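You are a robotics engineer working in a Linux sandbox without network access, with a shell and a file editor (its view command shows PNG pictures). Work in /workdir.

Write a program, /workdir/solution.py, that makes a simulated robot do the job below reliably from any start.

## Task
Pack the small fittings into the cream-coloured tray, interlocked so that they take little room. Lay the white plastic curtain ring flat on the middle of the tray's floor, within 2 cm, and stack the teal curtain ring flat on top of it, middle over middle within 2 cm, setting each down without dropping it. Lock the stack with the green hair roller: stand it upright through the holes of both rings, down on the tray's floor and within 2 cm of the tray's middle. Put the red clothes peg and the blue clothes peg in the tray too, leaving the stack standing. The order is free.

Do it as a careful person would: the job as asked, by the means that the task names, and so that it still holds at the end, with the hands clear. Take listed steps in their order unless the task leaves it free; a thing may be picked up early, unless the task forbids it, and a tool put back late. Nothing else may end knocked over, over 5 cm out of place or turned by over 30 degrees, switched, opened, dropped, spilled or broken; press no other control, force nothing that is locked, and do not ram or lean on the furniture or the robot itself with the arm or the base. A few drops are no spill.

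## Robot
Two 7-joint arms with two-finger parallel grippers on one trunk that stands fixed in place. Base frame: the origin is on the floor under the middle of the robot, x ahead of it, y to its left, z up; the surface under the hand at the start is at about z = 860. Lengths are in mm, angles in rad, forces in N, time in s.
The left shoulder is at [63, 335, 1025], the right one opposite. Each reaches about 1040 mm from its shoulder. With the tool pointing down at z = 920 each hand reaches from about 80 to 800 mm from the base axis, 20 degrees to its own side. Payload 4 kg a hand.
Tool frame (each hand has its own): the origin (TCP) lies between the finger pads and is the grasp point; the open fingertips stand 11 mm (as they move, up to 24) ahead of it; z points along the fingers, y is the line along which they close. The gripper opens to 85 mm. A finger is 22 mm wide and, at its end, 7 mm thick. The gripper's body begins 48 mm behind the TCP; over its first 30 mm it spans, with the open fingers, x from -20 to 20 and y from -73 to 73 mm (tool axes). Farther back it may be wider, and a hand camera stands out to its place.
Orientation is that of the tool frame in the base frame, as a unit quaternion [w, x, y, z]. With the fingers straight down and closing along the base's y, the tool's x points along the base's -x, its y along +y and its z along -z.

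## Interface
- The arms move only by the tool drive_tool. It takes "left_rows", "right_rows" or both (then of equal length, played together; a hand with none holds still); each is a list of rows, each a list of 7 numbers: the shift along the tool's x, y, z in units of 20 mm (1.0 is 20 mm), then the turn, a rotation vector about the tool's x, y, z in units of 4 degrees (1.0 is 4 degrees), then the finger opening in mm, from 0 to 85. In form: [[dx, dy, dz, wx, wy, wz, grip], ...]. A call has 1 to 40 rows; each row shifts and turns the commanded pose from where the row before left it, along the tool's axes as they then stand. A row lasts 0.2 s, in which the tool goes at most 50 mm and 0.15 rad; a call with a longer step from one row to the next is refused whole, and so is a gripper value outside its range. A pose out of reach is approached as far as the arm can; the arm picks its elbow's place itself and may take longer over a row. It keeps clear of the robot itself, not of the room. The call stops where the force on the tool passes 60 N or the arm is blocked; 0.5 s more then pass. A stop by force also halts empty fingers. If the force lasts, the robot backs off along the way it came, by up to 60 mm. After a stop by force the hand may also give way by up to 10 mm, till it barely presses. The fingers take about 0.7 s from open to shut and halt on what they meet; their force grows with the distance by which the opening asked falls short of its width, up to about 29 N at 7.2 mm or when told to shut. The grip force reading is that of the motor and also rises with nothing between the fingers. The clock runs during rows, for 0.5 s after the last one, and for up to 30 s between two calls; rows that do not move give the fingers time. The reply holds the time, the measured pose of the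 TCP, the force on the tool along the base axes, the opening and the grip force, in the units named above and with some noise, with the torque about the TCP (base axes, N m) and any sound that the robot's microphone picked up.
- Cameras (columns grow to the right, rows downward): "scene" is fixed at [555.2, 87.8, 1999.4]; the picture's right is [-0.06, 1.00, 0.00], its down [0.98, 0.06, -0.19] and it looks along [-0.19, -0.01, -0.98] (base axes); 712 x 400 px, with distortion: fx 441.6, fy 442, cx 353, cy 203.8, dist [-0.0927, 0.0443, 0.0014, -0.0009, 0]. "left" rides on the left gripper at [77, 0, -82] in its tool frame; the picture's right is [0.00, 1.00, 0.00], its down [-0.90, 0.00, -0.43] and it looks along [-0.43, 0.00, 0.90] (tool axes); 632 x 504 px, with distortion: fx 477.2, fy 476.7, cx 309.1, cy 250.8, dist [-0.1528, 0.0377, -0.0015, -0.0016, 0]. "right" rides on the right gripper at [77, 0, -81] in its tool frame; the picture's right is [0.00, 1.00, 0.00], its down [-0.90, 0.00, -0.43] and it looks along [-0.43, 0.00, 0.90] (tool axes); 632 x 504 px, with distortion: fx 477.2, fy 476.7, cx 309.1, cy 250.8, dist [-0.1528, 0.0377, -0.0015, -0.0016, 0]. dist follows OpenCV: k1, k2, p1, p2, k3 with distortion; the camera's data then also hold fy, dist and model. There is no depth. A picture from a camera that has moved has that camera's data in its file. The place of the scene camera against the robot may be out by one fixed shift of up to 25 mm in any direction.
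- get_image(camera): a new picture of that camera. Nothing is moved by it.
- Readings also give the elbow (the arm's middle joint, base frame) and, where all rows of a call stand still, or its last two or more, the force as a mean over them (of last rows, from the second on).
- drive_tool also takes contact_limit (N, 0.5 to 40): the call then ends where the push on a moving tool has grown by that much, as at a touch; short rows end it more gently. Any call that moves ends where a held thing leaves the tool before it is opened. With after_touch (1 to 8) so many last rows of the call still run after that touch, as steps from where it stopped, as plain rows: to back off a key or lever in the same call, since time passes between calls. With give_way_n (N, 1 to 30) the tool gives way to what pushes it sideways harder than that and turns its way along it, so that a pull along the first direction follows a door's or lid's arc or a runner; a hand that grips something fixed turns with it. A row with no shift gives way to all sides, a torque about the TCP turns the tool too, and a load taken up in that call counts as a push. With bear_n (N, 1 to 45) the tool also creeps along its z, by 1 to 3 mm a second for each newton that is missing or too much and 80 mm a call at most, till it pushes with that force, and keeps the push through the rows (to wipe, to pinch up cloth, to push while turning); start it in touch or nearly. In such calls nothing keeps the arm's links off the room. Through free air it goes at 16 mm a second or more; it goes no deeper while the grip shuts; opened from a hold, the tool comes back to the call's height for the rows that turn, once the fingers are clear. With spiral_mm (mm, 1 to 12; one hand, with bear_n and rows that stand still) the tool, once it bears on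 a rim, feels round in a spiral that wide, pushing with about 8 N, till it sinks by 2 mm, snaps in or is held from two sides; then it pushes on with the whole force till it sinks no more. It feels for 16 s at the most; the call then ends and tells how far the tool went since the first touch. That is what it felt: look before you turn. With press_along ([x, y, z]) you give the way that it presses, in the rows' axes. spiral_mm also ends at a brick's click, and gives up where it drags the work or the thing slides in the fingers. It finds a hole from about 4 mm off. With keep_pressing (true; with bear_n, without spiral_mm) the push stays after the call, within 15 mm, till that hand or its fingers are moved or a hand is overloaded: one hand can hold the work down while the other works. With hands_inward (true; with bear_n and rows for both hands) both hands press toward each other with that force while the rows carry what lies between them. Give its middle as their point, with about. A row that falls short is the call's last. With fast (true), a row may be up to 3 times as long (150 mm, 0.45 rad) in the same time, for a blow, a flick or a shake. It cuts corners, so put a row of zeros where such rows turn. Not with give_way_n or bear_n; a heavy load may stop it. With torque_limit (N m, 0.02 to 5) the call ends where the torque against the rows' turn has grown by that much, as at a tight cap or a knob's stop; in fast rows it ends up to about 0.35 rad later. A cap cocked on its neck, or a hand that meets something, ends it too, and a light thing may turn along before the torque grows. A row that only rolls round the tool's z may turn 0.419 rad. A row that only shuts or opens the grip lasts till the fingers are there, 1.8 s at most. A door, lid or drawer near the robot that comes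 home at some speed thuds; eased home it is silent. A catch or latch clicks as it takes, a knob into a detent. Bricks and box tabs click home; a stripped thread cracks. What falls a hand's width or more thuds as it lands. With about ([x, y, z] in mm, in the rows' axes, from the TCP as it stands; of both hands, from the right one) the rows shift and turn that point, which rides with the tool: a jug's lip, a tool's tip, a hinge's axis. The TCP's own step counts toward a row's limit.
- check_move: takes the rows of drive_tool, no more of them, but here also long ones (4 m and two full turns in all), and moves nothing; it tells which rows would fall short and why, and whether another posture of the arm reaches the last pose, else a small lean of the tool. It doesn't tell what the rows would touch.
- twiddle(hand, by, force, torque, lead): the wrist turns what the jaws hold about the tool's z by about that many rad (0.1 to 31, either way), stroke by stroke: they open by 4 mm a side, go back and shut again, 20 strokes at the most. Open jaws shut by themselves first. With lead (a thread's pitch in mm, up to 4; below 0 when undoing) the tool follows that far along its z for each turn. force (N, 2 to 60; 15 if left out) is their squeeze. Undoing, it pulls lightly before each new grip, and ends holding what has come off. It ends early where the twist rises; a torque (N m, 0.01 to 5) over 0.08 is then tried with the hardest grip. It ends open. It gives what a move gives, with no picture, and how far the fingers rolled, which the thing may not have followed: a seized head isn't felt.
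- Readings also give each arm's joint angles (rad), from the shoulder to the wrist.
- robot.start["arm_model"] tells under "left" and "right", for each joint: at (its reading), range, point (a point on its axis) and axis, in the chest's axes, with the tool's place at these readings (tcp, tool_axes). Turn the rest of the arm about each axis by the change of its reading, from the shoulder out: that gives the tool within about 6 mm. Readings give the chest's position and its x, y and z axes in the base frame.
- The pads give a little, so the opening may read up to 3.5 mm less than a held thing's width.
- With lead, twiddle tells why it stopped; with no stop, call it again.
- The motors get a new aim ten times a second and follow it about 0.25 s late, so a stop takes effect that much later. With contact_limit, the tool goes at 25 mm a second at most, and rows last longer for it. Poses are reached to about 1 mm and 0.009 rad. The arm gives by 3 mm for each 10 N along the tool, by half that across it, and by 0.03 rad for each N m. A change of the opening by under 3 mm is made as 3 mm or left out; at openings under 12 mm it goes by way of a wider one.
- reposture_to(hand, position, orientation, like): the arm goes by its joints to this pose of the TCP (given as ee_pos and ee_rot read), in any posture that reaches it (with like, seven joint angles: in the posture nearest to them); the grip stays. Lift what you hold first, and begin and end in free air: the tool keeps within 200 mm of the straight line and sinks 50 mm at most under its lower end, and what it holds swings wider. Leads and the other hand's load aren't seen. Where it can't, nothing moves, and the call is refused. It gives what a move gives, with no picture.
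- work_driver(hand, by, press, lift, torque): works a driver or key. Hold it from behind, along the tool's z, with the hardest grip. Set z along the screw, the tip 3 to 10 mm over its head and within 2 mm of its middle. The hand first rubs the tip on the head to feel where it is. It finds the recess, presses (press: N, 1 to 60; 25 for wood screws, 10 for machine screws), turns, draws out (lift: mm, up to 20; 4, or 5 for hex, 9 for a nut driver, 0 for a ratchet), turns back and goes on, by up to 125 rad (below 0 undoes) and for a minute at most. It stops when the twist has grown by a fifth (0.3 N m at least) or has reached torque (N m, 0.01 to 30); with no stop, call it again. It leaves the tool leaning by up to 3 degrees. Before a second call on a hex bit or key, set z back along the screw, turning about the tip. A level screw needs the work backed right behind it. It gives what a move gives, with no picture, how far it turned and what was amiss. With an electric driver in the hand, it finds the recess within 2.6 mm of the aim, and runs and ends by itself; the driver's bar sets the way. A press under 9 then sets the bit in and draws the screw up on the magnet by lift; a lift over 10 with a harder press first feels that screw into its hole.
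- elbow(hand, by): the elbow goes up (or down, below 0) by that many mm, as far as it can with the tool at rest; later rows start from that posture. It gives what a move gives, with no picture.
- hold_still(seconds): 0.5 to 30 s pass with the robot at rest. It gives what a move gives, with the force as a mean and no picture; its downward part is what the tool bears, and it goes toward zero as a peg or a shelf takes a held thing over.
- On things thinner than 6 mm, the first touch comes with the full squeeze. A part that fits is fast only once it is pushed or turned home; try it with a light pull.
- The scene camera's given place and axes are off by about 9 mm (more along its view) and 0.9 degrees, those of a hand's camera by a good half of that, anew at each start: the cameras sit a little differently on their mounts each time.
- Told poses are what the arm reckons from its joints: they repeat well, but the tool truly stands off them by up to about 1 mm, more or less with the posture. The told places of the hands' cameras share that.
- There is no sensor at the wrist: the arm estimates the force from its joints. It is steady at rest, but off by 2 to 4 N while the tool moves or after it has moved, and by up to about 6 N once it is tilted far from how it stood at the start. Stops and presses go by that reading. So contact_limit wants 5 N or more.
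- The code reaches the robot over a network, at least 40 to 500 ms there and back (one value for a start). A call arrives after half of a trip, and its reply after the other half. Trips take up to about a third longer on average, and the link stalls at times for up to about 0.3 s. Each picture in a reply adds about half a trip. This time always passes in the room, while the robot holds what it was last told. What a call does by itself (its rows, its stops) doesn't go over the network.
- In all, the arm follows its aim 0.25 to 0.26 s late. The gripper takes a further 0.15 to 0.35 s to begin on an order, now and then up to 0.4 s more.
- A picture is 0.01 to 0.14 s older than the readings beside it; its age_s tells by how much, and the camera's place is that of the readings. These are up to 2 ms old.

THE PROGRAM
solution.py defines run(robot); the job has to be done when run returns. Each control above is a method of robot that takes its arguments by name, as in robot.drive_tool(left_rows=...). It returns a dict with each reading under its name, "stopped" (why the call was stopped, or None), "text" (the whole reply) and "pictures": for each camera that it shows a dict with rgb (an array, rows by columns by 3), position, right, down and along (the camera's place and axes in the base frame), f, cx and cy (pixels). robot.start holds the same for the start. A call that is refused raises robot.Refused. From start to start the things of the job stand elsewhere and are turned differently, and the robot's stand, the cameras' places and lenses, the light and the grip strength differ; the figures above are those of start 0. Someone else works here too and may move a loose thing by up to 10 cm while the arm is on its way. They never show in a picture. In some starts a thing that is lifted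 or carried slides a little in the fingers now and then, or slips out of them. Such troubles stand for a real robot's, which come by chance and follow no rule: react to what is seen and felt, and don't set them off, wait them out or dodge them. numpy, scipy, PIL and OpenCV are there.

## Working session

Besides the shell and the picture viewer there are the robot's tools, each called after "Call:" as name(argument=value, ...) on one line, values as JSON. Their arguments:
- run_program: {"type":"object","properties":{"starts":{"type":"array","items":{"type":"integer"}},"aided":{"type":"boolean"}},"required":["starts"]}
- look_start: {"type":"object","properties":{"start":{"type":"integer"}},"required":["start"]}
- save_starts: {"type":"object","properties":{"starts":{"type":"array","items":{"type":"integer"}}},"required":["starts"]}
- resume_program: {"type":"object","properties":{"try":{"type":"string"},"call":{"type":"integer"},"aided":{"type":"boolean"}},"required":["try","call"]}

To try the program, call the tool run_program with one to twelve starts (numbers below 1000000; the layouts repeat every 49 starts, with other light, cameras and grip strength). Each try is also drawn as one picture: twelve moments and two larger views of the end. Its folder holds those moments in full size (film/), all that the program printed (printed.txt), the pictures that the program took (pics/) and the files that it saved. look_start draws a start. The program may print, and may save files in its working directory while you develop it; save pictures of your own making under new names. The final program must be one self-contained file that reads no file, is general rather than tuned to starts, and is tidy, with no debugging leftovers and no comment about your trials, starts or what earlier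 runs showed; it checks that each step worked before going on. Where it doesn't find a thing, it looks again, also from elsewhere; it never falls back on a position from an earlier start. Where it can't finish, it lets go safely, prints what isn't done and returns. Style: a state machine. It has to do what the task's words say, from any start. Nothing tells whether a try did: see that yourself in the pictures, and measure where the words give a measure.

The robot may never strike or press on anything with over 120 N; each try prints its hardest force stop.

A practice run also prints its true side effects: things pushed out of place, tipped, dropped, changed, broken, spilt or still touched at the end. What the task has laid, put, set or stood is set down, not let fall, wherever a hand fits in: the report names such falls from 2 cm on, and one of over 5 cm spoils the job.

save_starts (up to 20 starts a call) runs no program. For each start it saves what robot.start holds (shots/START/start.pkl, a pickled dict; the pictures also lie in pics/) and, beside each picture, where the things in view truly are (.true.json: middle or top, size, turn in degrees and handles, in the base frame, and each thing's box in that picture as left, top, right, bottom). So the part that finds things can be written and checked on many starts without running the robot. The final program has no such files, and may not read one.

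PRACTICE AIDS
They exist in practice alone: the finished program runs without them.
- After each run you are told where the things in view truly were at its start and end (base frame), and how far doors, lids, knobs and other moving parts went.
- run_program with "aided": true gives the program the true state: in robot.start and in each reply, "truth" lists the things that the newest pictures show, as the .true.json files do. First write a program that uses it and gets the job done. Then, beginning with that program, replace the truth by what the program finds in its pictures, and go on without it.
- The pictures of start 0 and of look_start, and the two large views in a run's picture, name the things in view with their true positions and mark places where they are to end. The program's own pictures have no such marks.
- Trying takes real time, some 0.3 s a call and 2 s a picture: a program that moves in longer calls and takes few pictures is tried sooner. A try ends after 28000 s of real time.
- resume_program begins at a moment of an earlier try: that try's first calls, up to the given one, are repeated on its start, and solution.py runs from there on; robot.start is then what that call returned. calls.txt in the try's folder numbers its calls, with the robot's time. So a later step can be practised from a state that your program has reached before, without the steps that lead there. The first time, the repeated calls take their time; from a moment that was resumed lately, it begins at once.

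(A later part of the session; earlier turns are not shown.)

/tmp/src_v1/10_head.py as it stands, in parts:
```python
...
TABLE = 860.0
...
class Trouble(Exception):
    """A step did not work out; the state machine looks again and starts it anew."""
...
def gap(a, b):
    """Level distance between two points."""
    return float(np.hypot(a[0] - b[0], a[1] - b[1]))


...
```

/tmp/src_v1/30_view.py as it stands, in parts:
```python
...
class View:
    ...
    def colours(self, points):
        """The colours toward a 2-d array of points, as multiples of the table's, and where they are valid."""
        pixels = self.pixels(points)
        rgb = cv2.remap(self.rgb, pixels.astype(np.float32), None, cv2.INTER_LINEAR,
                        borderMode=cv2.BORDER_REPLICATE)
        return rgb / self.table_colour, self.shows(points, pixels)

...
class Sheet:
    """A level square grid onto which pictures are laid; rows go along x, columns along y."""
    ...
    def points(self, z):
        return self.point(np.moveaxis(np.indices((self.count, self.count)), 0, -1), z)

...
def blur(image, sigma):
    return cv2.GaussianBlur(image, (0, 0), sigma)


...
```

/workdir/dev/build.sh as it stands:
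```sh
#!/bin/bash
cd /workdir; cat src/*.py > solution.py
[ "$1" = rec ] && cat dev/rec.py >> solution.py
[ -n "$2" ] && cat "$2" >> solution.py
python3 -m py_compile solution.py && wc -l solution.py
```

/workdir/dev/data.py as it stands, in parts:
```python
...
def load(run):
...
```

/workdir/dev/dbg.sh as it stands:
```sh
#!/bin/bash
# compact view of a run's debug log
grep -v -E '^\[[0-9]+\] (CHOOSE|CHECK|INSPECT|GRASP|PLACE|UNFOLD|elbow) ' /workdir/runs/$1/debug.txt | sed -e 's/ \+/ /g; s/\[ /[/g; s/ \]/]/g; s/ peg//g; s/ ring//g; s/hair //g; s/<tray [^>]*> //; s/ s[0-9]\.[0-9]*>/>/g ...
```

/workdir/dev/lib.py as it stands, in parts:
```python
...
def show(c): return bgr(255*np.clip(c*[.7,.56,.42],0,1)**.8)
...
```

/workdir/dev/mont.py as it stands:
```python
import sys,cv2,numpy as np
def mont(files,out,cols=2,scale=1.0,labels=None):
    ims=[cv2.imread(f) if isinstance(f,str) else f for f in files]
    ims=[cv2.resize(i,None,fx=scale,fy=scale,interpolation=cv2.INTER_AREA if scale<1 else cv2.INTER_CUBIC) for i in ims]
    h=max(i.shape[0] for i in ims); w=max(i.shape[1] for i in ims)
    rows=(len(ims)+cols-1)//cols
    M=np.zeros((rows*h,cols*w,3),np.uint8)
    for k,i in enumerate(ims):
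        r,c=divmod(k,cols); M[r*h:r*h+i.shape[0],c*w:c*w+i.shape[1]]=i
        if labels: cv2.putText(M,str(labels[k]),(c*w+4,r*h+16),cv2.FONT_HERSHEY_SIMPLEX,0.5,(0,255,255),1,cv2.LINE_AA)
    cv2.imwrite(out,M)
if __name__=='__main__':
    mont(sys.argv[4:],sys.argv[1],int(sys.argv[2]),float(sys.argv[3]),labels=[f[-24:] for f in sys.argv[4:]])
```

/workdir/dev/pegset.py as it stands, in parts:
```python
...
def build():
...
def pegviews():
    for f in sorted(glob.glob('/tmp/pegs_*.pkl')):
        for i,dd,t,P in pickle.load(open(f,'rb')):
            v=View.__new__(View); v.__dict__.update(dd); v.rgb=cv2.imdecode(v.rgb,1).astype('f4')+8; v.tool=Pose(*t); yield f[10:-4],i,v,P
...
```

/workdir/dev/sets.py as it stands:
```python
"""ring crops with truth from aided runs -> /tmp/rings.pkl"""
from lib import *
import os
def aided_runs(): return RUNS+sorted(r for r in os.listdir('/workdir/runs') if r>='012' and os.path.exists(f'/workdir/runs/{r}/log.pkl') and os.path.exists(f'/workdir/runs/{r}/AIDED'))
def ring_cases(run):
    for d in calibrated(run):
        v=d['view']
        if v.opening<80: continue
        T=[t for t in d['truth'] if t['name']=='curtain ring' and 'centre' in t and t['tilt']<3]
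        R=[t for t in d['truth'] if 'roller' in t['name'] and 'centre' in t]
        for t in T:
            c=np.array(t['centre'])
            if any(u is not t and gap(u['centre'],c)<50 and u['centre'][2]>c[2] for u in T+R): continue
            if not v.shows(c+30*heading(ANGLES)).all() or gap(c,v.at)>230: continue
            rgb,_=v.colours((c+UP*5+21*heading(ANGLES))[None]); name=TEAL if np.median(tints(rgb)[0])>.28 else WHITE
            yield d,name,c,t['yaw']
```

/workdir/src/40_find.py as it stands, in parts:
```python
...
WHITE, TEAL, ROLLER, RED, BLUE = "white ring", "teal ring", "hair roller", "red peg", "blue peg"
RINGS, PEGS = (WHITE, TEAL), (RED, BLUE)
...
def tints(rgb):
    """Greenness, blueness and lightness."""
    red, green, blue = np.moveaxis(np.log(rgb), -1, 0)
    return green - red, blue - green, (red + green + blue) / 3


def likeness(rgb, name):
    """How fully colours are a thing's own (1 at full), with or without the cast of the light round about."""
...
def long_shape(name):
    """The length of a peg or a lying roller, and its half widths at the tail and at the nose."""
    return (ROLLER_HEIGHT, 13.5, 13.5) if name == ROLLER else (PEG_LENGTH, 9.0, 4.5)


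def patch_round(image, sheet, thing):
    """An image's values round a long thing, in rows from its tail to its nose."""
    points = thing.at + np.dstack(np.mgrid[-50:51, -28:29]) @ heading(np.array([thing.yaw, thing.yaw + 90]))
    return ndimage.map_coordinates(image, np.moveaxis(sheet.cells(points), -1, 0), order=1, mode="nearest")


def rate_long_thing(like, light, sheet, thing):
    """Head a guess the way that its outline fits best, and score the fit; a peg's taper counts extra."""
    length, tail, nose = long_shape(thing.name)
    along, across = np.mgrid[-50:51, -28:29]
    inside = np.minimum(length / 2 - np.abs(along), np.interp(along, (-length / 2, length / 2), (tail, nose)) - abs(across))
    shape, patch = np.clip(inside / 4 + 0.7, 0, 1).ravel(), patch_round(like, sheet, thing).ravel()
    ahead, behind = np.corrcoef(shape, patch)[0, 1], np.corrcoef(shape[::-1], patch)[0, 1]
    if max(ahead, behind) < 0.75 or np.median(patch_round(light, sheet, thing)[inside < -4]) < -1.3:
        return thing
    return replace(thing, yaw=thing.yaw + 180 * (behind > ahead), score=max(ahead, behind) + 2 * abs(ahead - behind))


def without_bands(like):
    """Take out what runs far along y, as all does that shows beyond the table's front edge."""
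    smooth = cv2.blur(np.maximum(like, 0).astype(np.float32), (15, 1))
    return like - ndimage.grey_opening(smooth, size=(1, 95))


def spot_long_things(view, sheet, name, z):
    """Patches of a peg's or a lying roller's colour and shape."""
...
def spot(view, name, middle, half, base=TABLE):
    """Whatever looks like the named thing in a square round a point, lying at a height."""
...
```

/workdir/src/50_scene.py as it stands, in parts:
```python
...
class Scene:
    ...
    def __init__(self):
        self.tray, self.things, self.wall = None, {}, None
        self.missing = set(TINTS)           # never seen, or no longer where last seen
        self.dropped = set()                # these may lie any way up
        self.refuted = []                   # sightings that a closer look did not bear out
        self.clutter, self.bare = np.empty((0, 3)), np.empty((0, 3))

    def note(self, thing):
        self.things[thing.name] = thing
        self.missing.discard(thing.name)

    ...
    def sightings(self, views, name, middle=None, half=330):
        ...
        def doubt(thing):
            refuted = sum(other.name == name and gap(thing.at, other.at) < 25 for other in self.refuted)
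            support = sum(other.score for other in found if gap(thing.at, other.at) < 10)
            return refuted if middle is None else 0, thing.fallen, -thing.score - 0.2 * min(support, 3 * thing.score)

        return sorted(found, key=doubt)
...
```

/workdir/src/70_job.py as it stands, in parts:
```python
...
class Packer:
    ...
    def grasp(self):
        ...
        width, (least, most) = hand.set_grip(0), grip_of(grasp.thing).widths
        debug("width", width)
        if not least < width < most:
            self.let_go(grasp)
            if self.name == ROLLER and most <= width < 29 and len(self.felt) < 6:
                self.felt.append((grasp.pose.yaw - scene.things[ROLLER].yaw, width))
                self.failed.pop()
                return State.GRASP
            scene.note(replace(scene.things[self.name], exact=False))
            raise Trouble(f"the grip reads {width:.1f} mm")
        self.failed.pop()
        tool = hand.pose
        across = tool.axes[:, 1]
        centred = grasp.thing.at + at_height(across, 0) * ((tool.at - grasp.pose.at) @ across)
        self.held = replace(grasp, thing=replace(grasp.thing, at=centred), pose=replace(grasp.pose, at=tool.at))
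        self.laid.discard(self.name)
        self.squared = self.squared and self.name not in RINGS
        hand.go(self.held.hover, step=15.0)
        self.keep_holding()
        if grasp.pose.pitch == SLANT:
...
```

```bash
cd /workdir && cat dev/pegset.py; cat dev/data.py; cat dev/idtest.py
```

```text
"""views with the true pegs, thinned -> /tmp/pegs_RUN.pkl"""
from sets import *
def build():
  for run in aided_runs():
    f=f'/tmp/pegs_{run}.pkl'
    if run<'012' or os.path.exists(f): continue
    S=[]; keys=set()
    for d in calibrated(run):
        v=d['view']
        if v.opening<80: continue
        T=[t for t in d['truth'] if t['name']=='clothes peg' and 'centre' in t]
        key=(d['side'],tuple(np.round(v.tool.at/45)),round(v.tool.yaw/25),str([np.round(np.array(t['centre'])/10) for t in T]))
        if key in keys: continue
        keys.add(key); P=[]
        for t in T:
            c=np.array(t['centre']); pts=c+np.linspace(-25,25,11)[:,None]*heading(t['yaw'])+UP*5
            g=np.percentile(tints(v.colours(pts[None]+np.arange(-10,11)[:,None,None]*heading(t['yaw']+90))[0])[0],15)
            P.append((RED if g<-.3 else BLUE,c,t['yaw'],bool(v.shows(c+np.array([[-40],[40]])*heading(t['yaw'])).all() and gap(c,v.at)<270)))
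        w=copy(v); w.rgb=cv2.imencode('.png',np.uint8(v.rgb-8))[1]
        S.append((d['i'],{k:x for k,x in w.__dict__.items() if k!='tool'},(v.tool.at,v.tool.yaw,v.tool.pitch,v.tool.roll),P))
    pickle.dump(S,open(f,'wb'))
def pegviews():
    for f in sorted(glob.glob('/tmp/pegs_*.pkl')):
        for i,dd,t,P in pickle.load(open(f,'rb')):
            v=View.__new__(View); v.__dict__.update(dd); v.rgb=cv2.imdecode(v.rgb,1).astype('f4')+8; v.tool=Pose(*t); yield f[10:-4],i,v,P
def evaluate(fn,false=True,least=.97):
    n={RED:[0,0],BLUE:[0,0]}; miss=[]; FP=[]; E=[]; SC=[]
    for run,i,v,P in pegviews():
        for name in PEGS:
            mine=[p for p in P if p[0]==name and p[3]]
            if not mine and not false: continue
            got=fn(v,name,v.spot(),330) if false else fn(v,name,mine[0][1],170)
            for _,c,y,_ in mine:
                n[name][1]+=1; g=[t for t in got if gap(t.at,c)<12]
                if g: SC.append(g[0].score)
                if g and g[0].score>least and abs(wrap(g[0].yaw-y))<8: n[name][0]+=1; E.append([*((g[0].at-c)@turn(y))[:2],wrap(g[0].yaw-y)])
                else: miss.append((run,i,name,v,c,round(g[0].score,2) if g else 0,round(wrap(g[0].yaw-y)) if g else 0))
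            FP+=[(round(t.score,2),run,i,name,v,t.at) for t in got if t.at[0]>180 and all(gap(t.at,p[1])>20 for p in P)]
    FP.sort(key=lambda f:-f[0]); E=np.array(E)
    print(n,'err',E.mean(0),E.std(0),np.abs(E).max(0),'scores',np.percentile(SC,[1,5,25,50]),'FP',len(FP),[f[0] for f in FP[:8]])
    return miss,FP
def sheet_of(items,f='view/a.png',per=12):
    ims=[]
    for v,c,txt in items[:per*4]:
        rgb,ok=v.colours(Sheet(c,55,.9).points(c[2])); im=show(rgb*(.5+.5*ok[...,None])); cv2.putText(im,txt,(1,10),0,.35,(0,255,0)); ims.append(im)
    ims+=[ims[0]*0]*(-len(ims)%per); cv2.imwrite(f,np.vstack([np.hstack(ims[k:k+per]) for k in range(0,len(ims),per)]))
import pickle,cv2,numpy as np
def load(run):
    st,log=pickle.load(open(f'/workdir/runs/{run}/log.pkl','rb'))
    out=[]; last={'left':st,'right':st}
    for i,(n,kw,r,tag) in enumerate(log):
        if n=='get_image':
            c=kw['camera']; p=dict(r['pictures'][c]); p['rgb']=cv2.imdecode(p['rgb'],-1)
            out.append(dict(i=i,side=c,tag=tag,pic=p,reading=last[c],truth=r.get('truth',[])))
        elif 'left_ee_pos' in r: last={'left':r,'right':r}
    return st,out
RUNS=['008_start6']+[f'010_start{s}' for s in (8,12,15,18,23)]
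"""identify() on every recorded scan against the truth"""
from sets import *
from collections import Counter
import sys
def scans(o):
    for a,b,c in zip(o,o[1:],o[2:]):
        va,vb,vc=a['view'],b['view'],c['view']
        if a['side']==b['side']==c['side'] and abs(gap(va.tool.at,vb.tool.at)-30)<3 and abs(gap(va.tool.at,vc.tool.at)-30)<3 and va.tool.at[2]>1100: yield a,[va,vb,vc]
KIND={WHITE:'curtain ring',TEAL:'curtain ring',RED:'clothes peg',BLUE:'clothes peg',ROLLER:'hair roller'}
for run in sys.argv[1:]:
    seen=set(); E={k:[] for k in ORDER}
    for d,V in scans(calibrated(run)):
        T=[t for t in d['truth'] if 'centre' in t]; mid=V[0].tool.at+60*heading(V[0].tool.yaw)
        key=(d['side'],round(V[0].tool.yaw/20),str([t['centre'] for t in T if gap(t['centre'],mid)<120]))
        if key in seen: continue
        seen.add(key)
        sc=Scene(); tr=[t for t in T if t['name']=='sorting tray']
        sc.tray=Thing('tray',at_height(tr[0]['centre'],864),tr[0]['yaw']) if tr else Thing('tray',np.array([0,2000,864.]))
        got={n:sc.identify(V,n,mid) for n in ORDER}; used=[]
        for n,g in got.items():
            if not g: continue
            t=min([t for t in T if t['name']==KIND[n]],key=lambda t:np.linalg.norm(g.at-t['centre']),default=None)
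            e=g.at-t['centre'] if t else np.array([99,99,99]); used.append(t)
            dy=wrap(g.yaw-t['yaw'],{ROLLER:22.5,WHITE:60,TEAL:60}.get(n,360)) if t else 0
            if np.linalg.norm(e[:2])>7 or abs(e[2])>6 or g.fallen or (abs(dy)>4 and n!=ROLLER): print(run,d['i'],'ODD',n,g.at.round(),e.round(1),round(dy),g.fallen,round(g.score,2))
            else: E[n].append([*e,dy])
        for t in T:
            c=np.array(t['centre'])
            if t['name'] in KIND.values() and gap(c,mid)<110 and not any(t is u for u in used) and not any(u['name'] in KIND.values() and gap(u['centre'],c)<10 and u['centre'][2]>c[2]+5 and u['name']=='curtain ring' for u in T): print(run,d['i'],'MISS',t['name'],c)
    print(run,' '.join(f"{n[:4]}:{len(e)} z{np.abs(np.array(e)[:,2]).max():.1f} a{np.abs(np.array(e)[:,3]).max():.1f}" for n,e in E.items() if e))
```

```bash
cd /workdir && cat > dev/pegfeat.py <<'E'
"""features of true and false peg sightings -> /tmp/pegfeat.pkl"""
from pegset import *
import os
build()
out=[]
def sight(v,name,mid,half,base):
    sheet=Sheet(mid,half,1.0); z=base+7
    rgb,seen=v.colours(sheet.points(z)); rgb=blur(rgb,.7); like=likeness(rgb,name)
    for t in spot_long_things(v,sheet,name,z):
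        yield t,np.dstack([patch_round(rgb[...,k],sheet,t) for k in range(3)]+[patch_round(like,sheet,t)]).astype('f2')
for run,i,v,P in pegviews():
    for name in PEGS:
        for t,patch in sight(v,name,v.spot(),300,TABLE):
            if t.at[0]<180: continue
            true=any(p[0]==name and gap(t.at,p[1])<14 for p in P)
            out.append((run,i,name,true,t.score,t.at,t.yaw,gap(t.at,v.at),patch))
pickle.dump(out,open('/tmp/pegfeat.pkl','wb')); print(len(out),sum(o[3] for o in out))
E
time dev/py dev/pegfeat.py
```

```text
734 680
real	5m21.127s
user	5m13.122s
sys	0m5.730s
```

```bash
cd /workdir && cat > dev/t.py <<'E'
from lib import *
O=pickle.load(open('/tmp/pegfeat.pkl','rb'))
along,across=np.mgrid[-50:51,-28:29]
inside=np.minimum(36-np.abs(along),np.interp(along,(-36,36),(9,4.5))-abs(across))
def feats(o):
    p=o[-1].astype('f4'); like=p[...,3]; light=tints(p[...,:3])[2]
    return np.percentile(like[inside>0],70),np.percentile(like[inside>0],70)-np.percentile(like[(inside<-5)&(inside>-12)],70),np.percentile(np.abs(light-blur(light,2.5))[inside>-1],80)
for name in PEGS:
    for true in (True,False):
        S=[o for o in O if o[2]==name and o[3]==true]; F=np.array([(o[4],*feats(o)) for o in S])
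        print(name,true,len(S)); 
        if len(S): print(np.percentile(F,[0,1,5,25,50,75,95,100],axis=0).T)
FP=sorted([o for o in O if not o[3]],key=lambda o:-o[4])[:32]; TP=sorted([o for o in O if o[3]],key=lambda o:feats(o)[0])[:16]
def tile(o):
    im=cv2.resize(show(o[-1][...,:3].astype('f4')),None,fx=1.6,fy=1.6); f=feats(o)
    for k,t in enumerate([f'{o[0][9:]}.{o[1]} {o[2][0]}',f'{o[4]:.2f} {f[0]:.2f}',f'{f[1]:.2f} {f[2]:.2f}']): cv2.putText(im,t,(1,10+k*11+(k>0)*125),0,.38,(0,255,0))
    return im
ims=[tile(o) for o in FP+TP]
cv2.imwrite('view/a.png',np.vstack([np.hstack(ims[k:k+16]) for k in (0,16,32)]))
E
dev/py dev/t.py
```

```text
red peg True 362
[[0.82 0.91 1.04 1.12 1.15 1.17 1.2  1.22]
 [0.28 0.47 0.63 0.85 0.92 0.95 0.99 1.05]
 [0.29 0.49 0.65 0.85 0.91 0.94 0.99 1.03]
 [0.1  0.11 0.16 0.23 0.27 0.32 0.36 0.48]]
red peg False 25
[[0.84 0.85 0.86 0.88 0.91 0.92 1.17 1.17]
 [0.75 0.78 0.87 1.6  1.62 1.67 1.72 1.74]
 [0.74 0.77 0.86 1.58 1.6  1.63 1.69 1.71]
 [0.14 0.14 0.16 0.2  0.21 0.26 0.35 0.41]]
blue peg True 318
[[0.83 0.91 1.05 1.12 1.16 1.18 1.22 1.24]
 [0.36 0.43 0.63 0.91 1.03 1.14 1.23 1.49]
 [0.36 0.45 0.65 0.91 1.   1.17 1.26 1.44]
 [0.09 0.11 0.15 0.21 0.27 0.32 0.43 0.57]]
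blue peg False 29
[[ 0.77  0.77  0.78  0.8   0.88  1.11  1.17  1.21]
 [ 0.17  0.18  0.2   0.32  0.39  0.85  1.61  2.08]
 [-0.2  -0.13  0.04  0.23  0.37  0.88  1.37  1.61]
 [ 0.01  0.01  0.02  0.09  0.11  0.19  0.28  0.29]]
```

View /workdir/view/a.png

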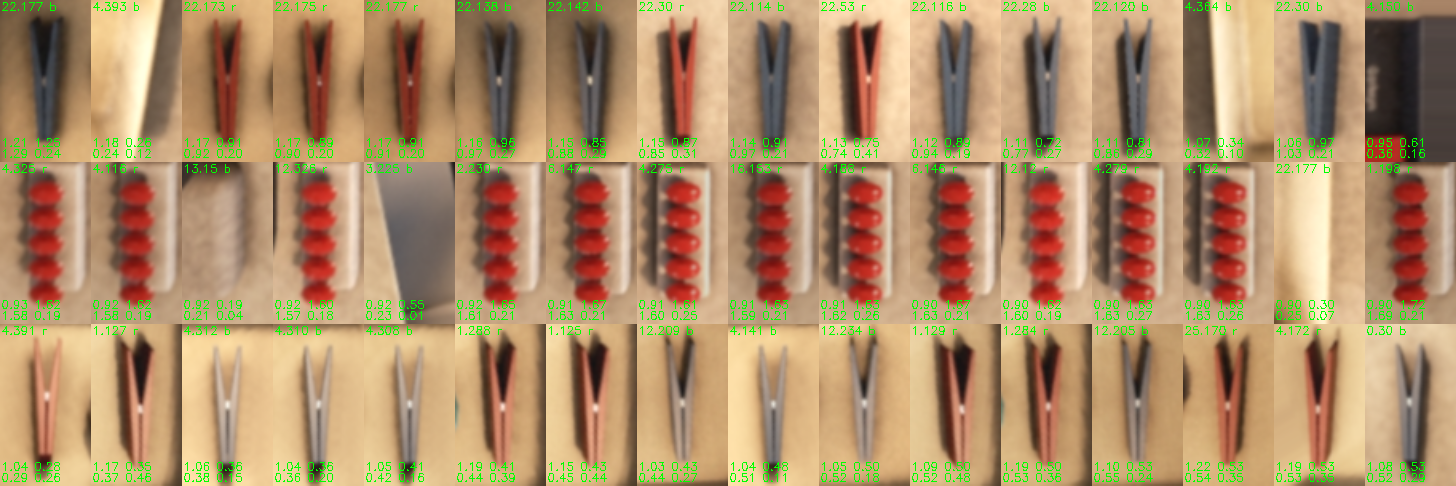

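```bash
cd /workdir && cat > dev/t.py <<'E'
from lib import *
O=pickle.load(open('/tmp/pegfeat.pkl','rb'))
along,across=np.mgrid[-50:51,-28:29]
inside=np.minimum(36-np.abs(along),np.interp(along,(-36,36),(9,4.5))-abs(across))
def feats(o):
    p=o[-1].astype('f4'); like=p[...,3]; light=tints(p[...,:3])[2]
    L=lambda m:np.median(light[m])
    return L(inside>0),L(inside>0)-L(inside<-6),np.percentile(light[inside>0],20)-L(inside<-6),L(inside>0)-max(L((inside<-6)&(across>0)),L((inside<-6)&(across<0)))
for name in PEGS:
    S=[o for o in O if o[2]==name and o[3]]; F=np.array([feats(o) for o in S]); print(name); print(np.percentile(F,[0,1,5,25,50,75,95,99,100],axis=0).T)
for o in O:
    if not o[3] and o[2]==BLUE and o[0]!='015_start22': print(o[0],o[1],f'{o[4]:.2f}',o[5].round(),np.array(feats(o)))
E
dev/py dev/t.py
```

```text
red peg
[[-1.94 -1.77 -1.6  -1.29 -1.03 -0.88 -0.63 -0.51 -0.12]
 [-1.57 -1.43 -1.31 -1.08 -1.01 -0.93 -0.76 -0.58 -0.26]
 [-2.13 -2.04 -1.9  -1.59 -1.37 -1.22 -1.03 -0.8  -0.59]
 [-1.75 -1.52 -1.39 -1.18 -1.09 -1.   -0.82 -0.64 -0.31]]
blue peg
[[-1.81 -1.48 -1.16 -0.95 -0.77 -0.64 -0.39 -0.16  0.07]
 [-1.66 -1.04 -0.95 -0.81 -0.73 -0.62 -0.18  0.41  0.5 ]
 [-2.02 -1.88 -1.68 -1.31 -1.15 -0.95 -0.72 -0.52 -0.34]
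 [-1.77 -1.15 -1.02 -0.88 -0.81 -0.72 -0.53 -0.3  -0.23]]
012_start12 535 0.82 [248.  91. 867.] [0.28 0.4  0.35 0.4 ]
012_start6 10 0.78 [568. 451. 867.] [0.28 0.23 0.08 0.16]
013_start1 198 0.79 [666. 552. 867.] [0.07 0.24 0.06 0.16]
013_start16 13 0.77 [228. 456. 867.] [-0.    0.   -0.02 -0.18]
013_start16 49 0.84 [ 800. -286.  867.] [-0.85 -0.5  -0.94 -0.91]
013_start16 51 0.83 [ 800. -285.  867.] [-0.59 -0.33 -0.81 -0.65]
013_start2 376 0.80 [568. 501. 867.] [0.17 0.2  0.04 0.15]
013_start2 490 0.82 [495.  -3. 867.] [-1.2  -0.87 -1.02 -0.95]
013_start3 12 0.78 [616. 401. 867.] [0.24 0.3  0.09 0.14]
013_start3 39 0.81 [ 580. -176.  867.] [0.42 0.37 0.31 0.24]
013_start3 225 0.92 [ 269. -213.  867.] [-0.58 -0.43 -0.47 -0.72]
013_start4 89 0.79 [ 183. -227.  867.] [-0.39 -0.   -0.12 -0.11]
013_start6 10 0.79 [567. 452. 867.] [0.25 0.22 0.07 0.15]
015_start13 13 0.79 [568. 402. 867.] [0.21 0.29 0.14 0.12]
015_start13 15 0.92 [566. 651. 867.] [0.06 0.11 0.02 0.04]
015_start4 107 0.88 [324. -16. 867.] [0.52 0.1  0.05 0.02]
015_start4 150 0.95 [818. 103. 867.] [-1.96 -0.85 -1.05 -0.93]
015_start4 364 1.07 [ 502. -133.  867.] [0.41 0.5  0.4  0.22]
015_start4 393 1.18 [ 443. -237.  867.] [0.49 0.41 0.31 0.32]
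015_start4 393 0.88 [ 498. -147.  867.] [0.5  0.43 0.35 0.24]
```

```bash
cd /workdir && python3 - <<'E'
p='src/40_find.py'; s=open(p).read()
a=s.index('def rate_long_thing'); b=s.index('def without_bands')
s=s[:a]+'''def rate_long_thing(like, light, sheet, thing):
    """Head a guess the way that its outline fits best, and score the fit; a peg's taper counts extra.

    Glare has no dark parts and what lies off the table has no light ground: these score nothing."""
    length, tail, nose = long_shape(thing.name)
    along, across = np.mgrid[-50:51, -28:29]
    half_width = np.interp(along, (-length / 2, length / 2), (tail, nose))
    inside = np.minimum(length / 2 - np.abs(along), half_width - np.abs(across))
    shape, patch = np.clip(inside / 4 + 0.7, 0, 1).ravel(), patch_round(like, sheet, thing).ravel()
    ahead, behind = np.corrcoef(shape, patch)[0, 1], np.corrcoef(shape[::-1], patch)[0, 1]
    light = patch_round(light, sheet, thing)
    ground = np.median(light[inside < -4])
    if max(ahead, behind) < 0.75 or ground < -1.3 or np.percentile(light[inside > 0], 20) > ground - 0.15:
        return thing
    return replace(thing, yaw=thing.yaw + 180 * (behind > ahead), score=max(ahead, behind) + 2 * abs(ahead - behind))


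'''+s[b:]
open(p,'w').write(s)
p='src/50_scene.py'; s=open(p).read()
s=s.replace('''            return refuted if middle is None else 0, thing.fallen, -thing.score - 0.2 * min(support, 3 * thing.score)
''','''            stayed = name not in self.missing and gap(thing.at, self.things[name].at) < 10
            return refuted, thing.fallen, not stayed, -thing.score - 0.2 * min(support, 3 * thing.score)
''')
s=s.replace("# sightings that a closer look did not bear out","# sightings that a closer look or a grip did not bear out")
open(p,'w').write(s)
p='src/70_job.py'; s=open(p).read()
s=s.replace('''            scene.note(replace(scene.things[self.name], exact=False))
            raise Trouble(f"the grip''','''            scene.note(replace(scene.things[self.name], exact=False))
            if width < 3:
                scene.refuted.append(grasp.thing)
            raise Trouble(f"the grip''')
open(p,'w').write(s)
E
dev/dbg.sh 015_start7 200 | sed -n 1,60p
```

```text
[10] SURVEY None
[40] wall -587.00 <roller [463.8 408.2 891.] y0> <white [489.6 -188.2 866.] y0> <red [308.7 -381.1 867.] y117> <teal [263.8 354.2 866.] y0> <blue [387.6 -42.9 867.] y169>
[48] tray 
[61] grasp <red [308.8 -380.3 867.] y116> ([303. -368.6 887.3] y116 p0 r0) o30 room70
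[65] width 11.80
[66] placing <red [308.4 215. 870.] y267> ([307.8 202.2 890.6] y-93 p0 r0) o22 room5
[74] set down 0.90 11.80
[88] tray <red [306.9 217.2 870.] y270> 
[99] grasp <blue [387.6 -44. 867.] y169> ([374.8 -41.5 887.3] y169 p0 r0) o30 room70
[103] width 11.80
[104] placing <blue [420.4 209.5 870.] y267> ([419.8 196.9 890.6] y-93 p0 r0) o22 room5
[112] set down 1.30 11.80
[122] tray <red [307.3 215.8 870.] y269> <blue [421.2 207.3 870.] y267> 
[136] grasp <white [491.5 -187.8 866.] y212> ([491.5 -187.8 883.3] y-148 p0 r0) o64 room16
[140] width 46.60
[141] placing <white [365.2 212.8 870.] y220> ([364.9 212.6 887.5] y-140 p0 r0) o56 room13
[150] set down -0.30 46.60
[166] tray <white [364.2 212.7 870.] y220> <red [306.9 216.9 870.] y270> <blue [420.6 210.5 870.] y268> 
[176] grasp <teal [264.4 356. 866.] y84> ([264.7 359.1 884.9] y84 p10 r0) o64 room40
[180] trouble the fingers met something on the way down
[180] RECOVER teal
[189] tray <white [364.2 212.5 870.] y220> <red [306.9 217.9 870.] y270> <blue [420.9 210.1 870.] y267> 
[199] grasp <teal [315.2 345.2 866.] y82> ([315.2 345.2 883.3] y-98 p0 r0) o64 room20
[203] width 46.60
[204] placing <teal [364.2 212.5 882.] y400> ([364.3 212.6 899.4] y-140 p0 r0) o56 room17
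[209] aim [1.1 -0.1 0.] 0.09
[216] set down -0.10 46.60
[226] tray <white [365.3 212.3 870.] y220> <red [307.6 216. 870.] y269> <teal [366.5 211.4 882.] y41> <blue [421.3 207.5 870.] y267> 
[226] SQUARE roller
[230] pinch 46.60 [0.1 -0.2 -0.3] 11.24
[236] pinch 46.60 [0.1 -0.7 -0.3] 4.95
[242] pinch 46.60 [0.2 -1.2 -0.5] 16.25
[252] tray <white [365.9 211.9 870.] y41> <red [307.7 217. 870.] y270> <teal [365.3 209.8 882.] y41> <blue [420.4 209.5 870.] y267> 
[262] grasp <roller [463.9 408.6 891.] y10> ([463.9 408.6 923.9] y-170 p0 r0) o42 room16
[266] width 27.80
[270] grasp <roller [464.3 407.1 891.] y32> ([464.3 407.1 923.9] y-148 p0 r0) o42 room10
[274] width 26.60
[278] grasp <roller [464.7 405.7 891.] y44> ([464.7 405.7 923.9] y164 p0 r0) o42 room18
[282] width 24.10
[283] INSERT roller
[283] placing <roller [365.3 209.8 895.] y341> ([365.3 209.9 927.5] y101 p0 r0) o33 room58
[288] aim [-0.2 0.1 0.] -0.05
[288] held 1.00 [0.6 0.5 -0.6]
[292] try [0. 0.] [0.9 -0.2 0.4]
[302] tray <roller [365.8 210.1 895.] y348> <white [365.9 211.9 870.] y41> <red [307. 217.1 870.] y270> <teal [365.3 210. 882.] y42> <blue [420.8 210.7 870.] y268> 
[302] FINISH roller
```

```bash
cd /workdir && dev/build.sh rec
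```

```text
1773 solution.py
```

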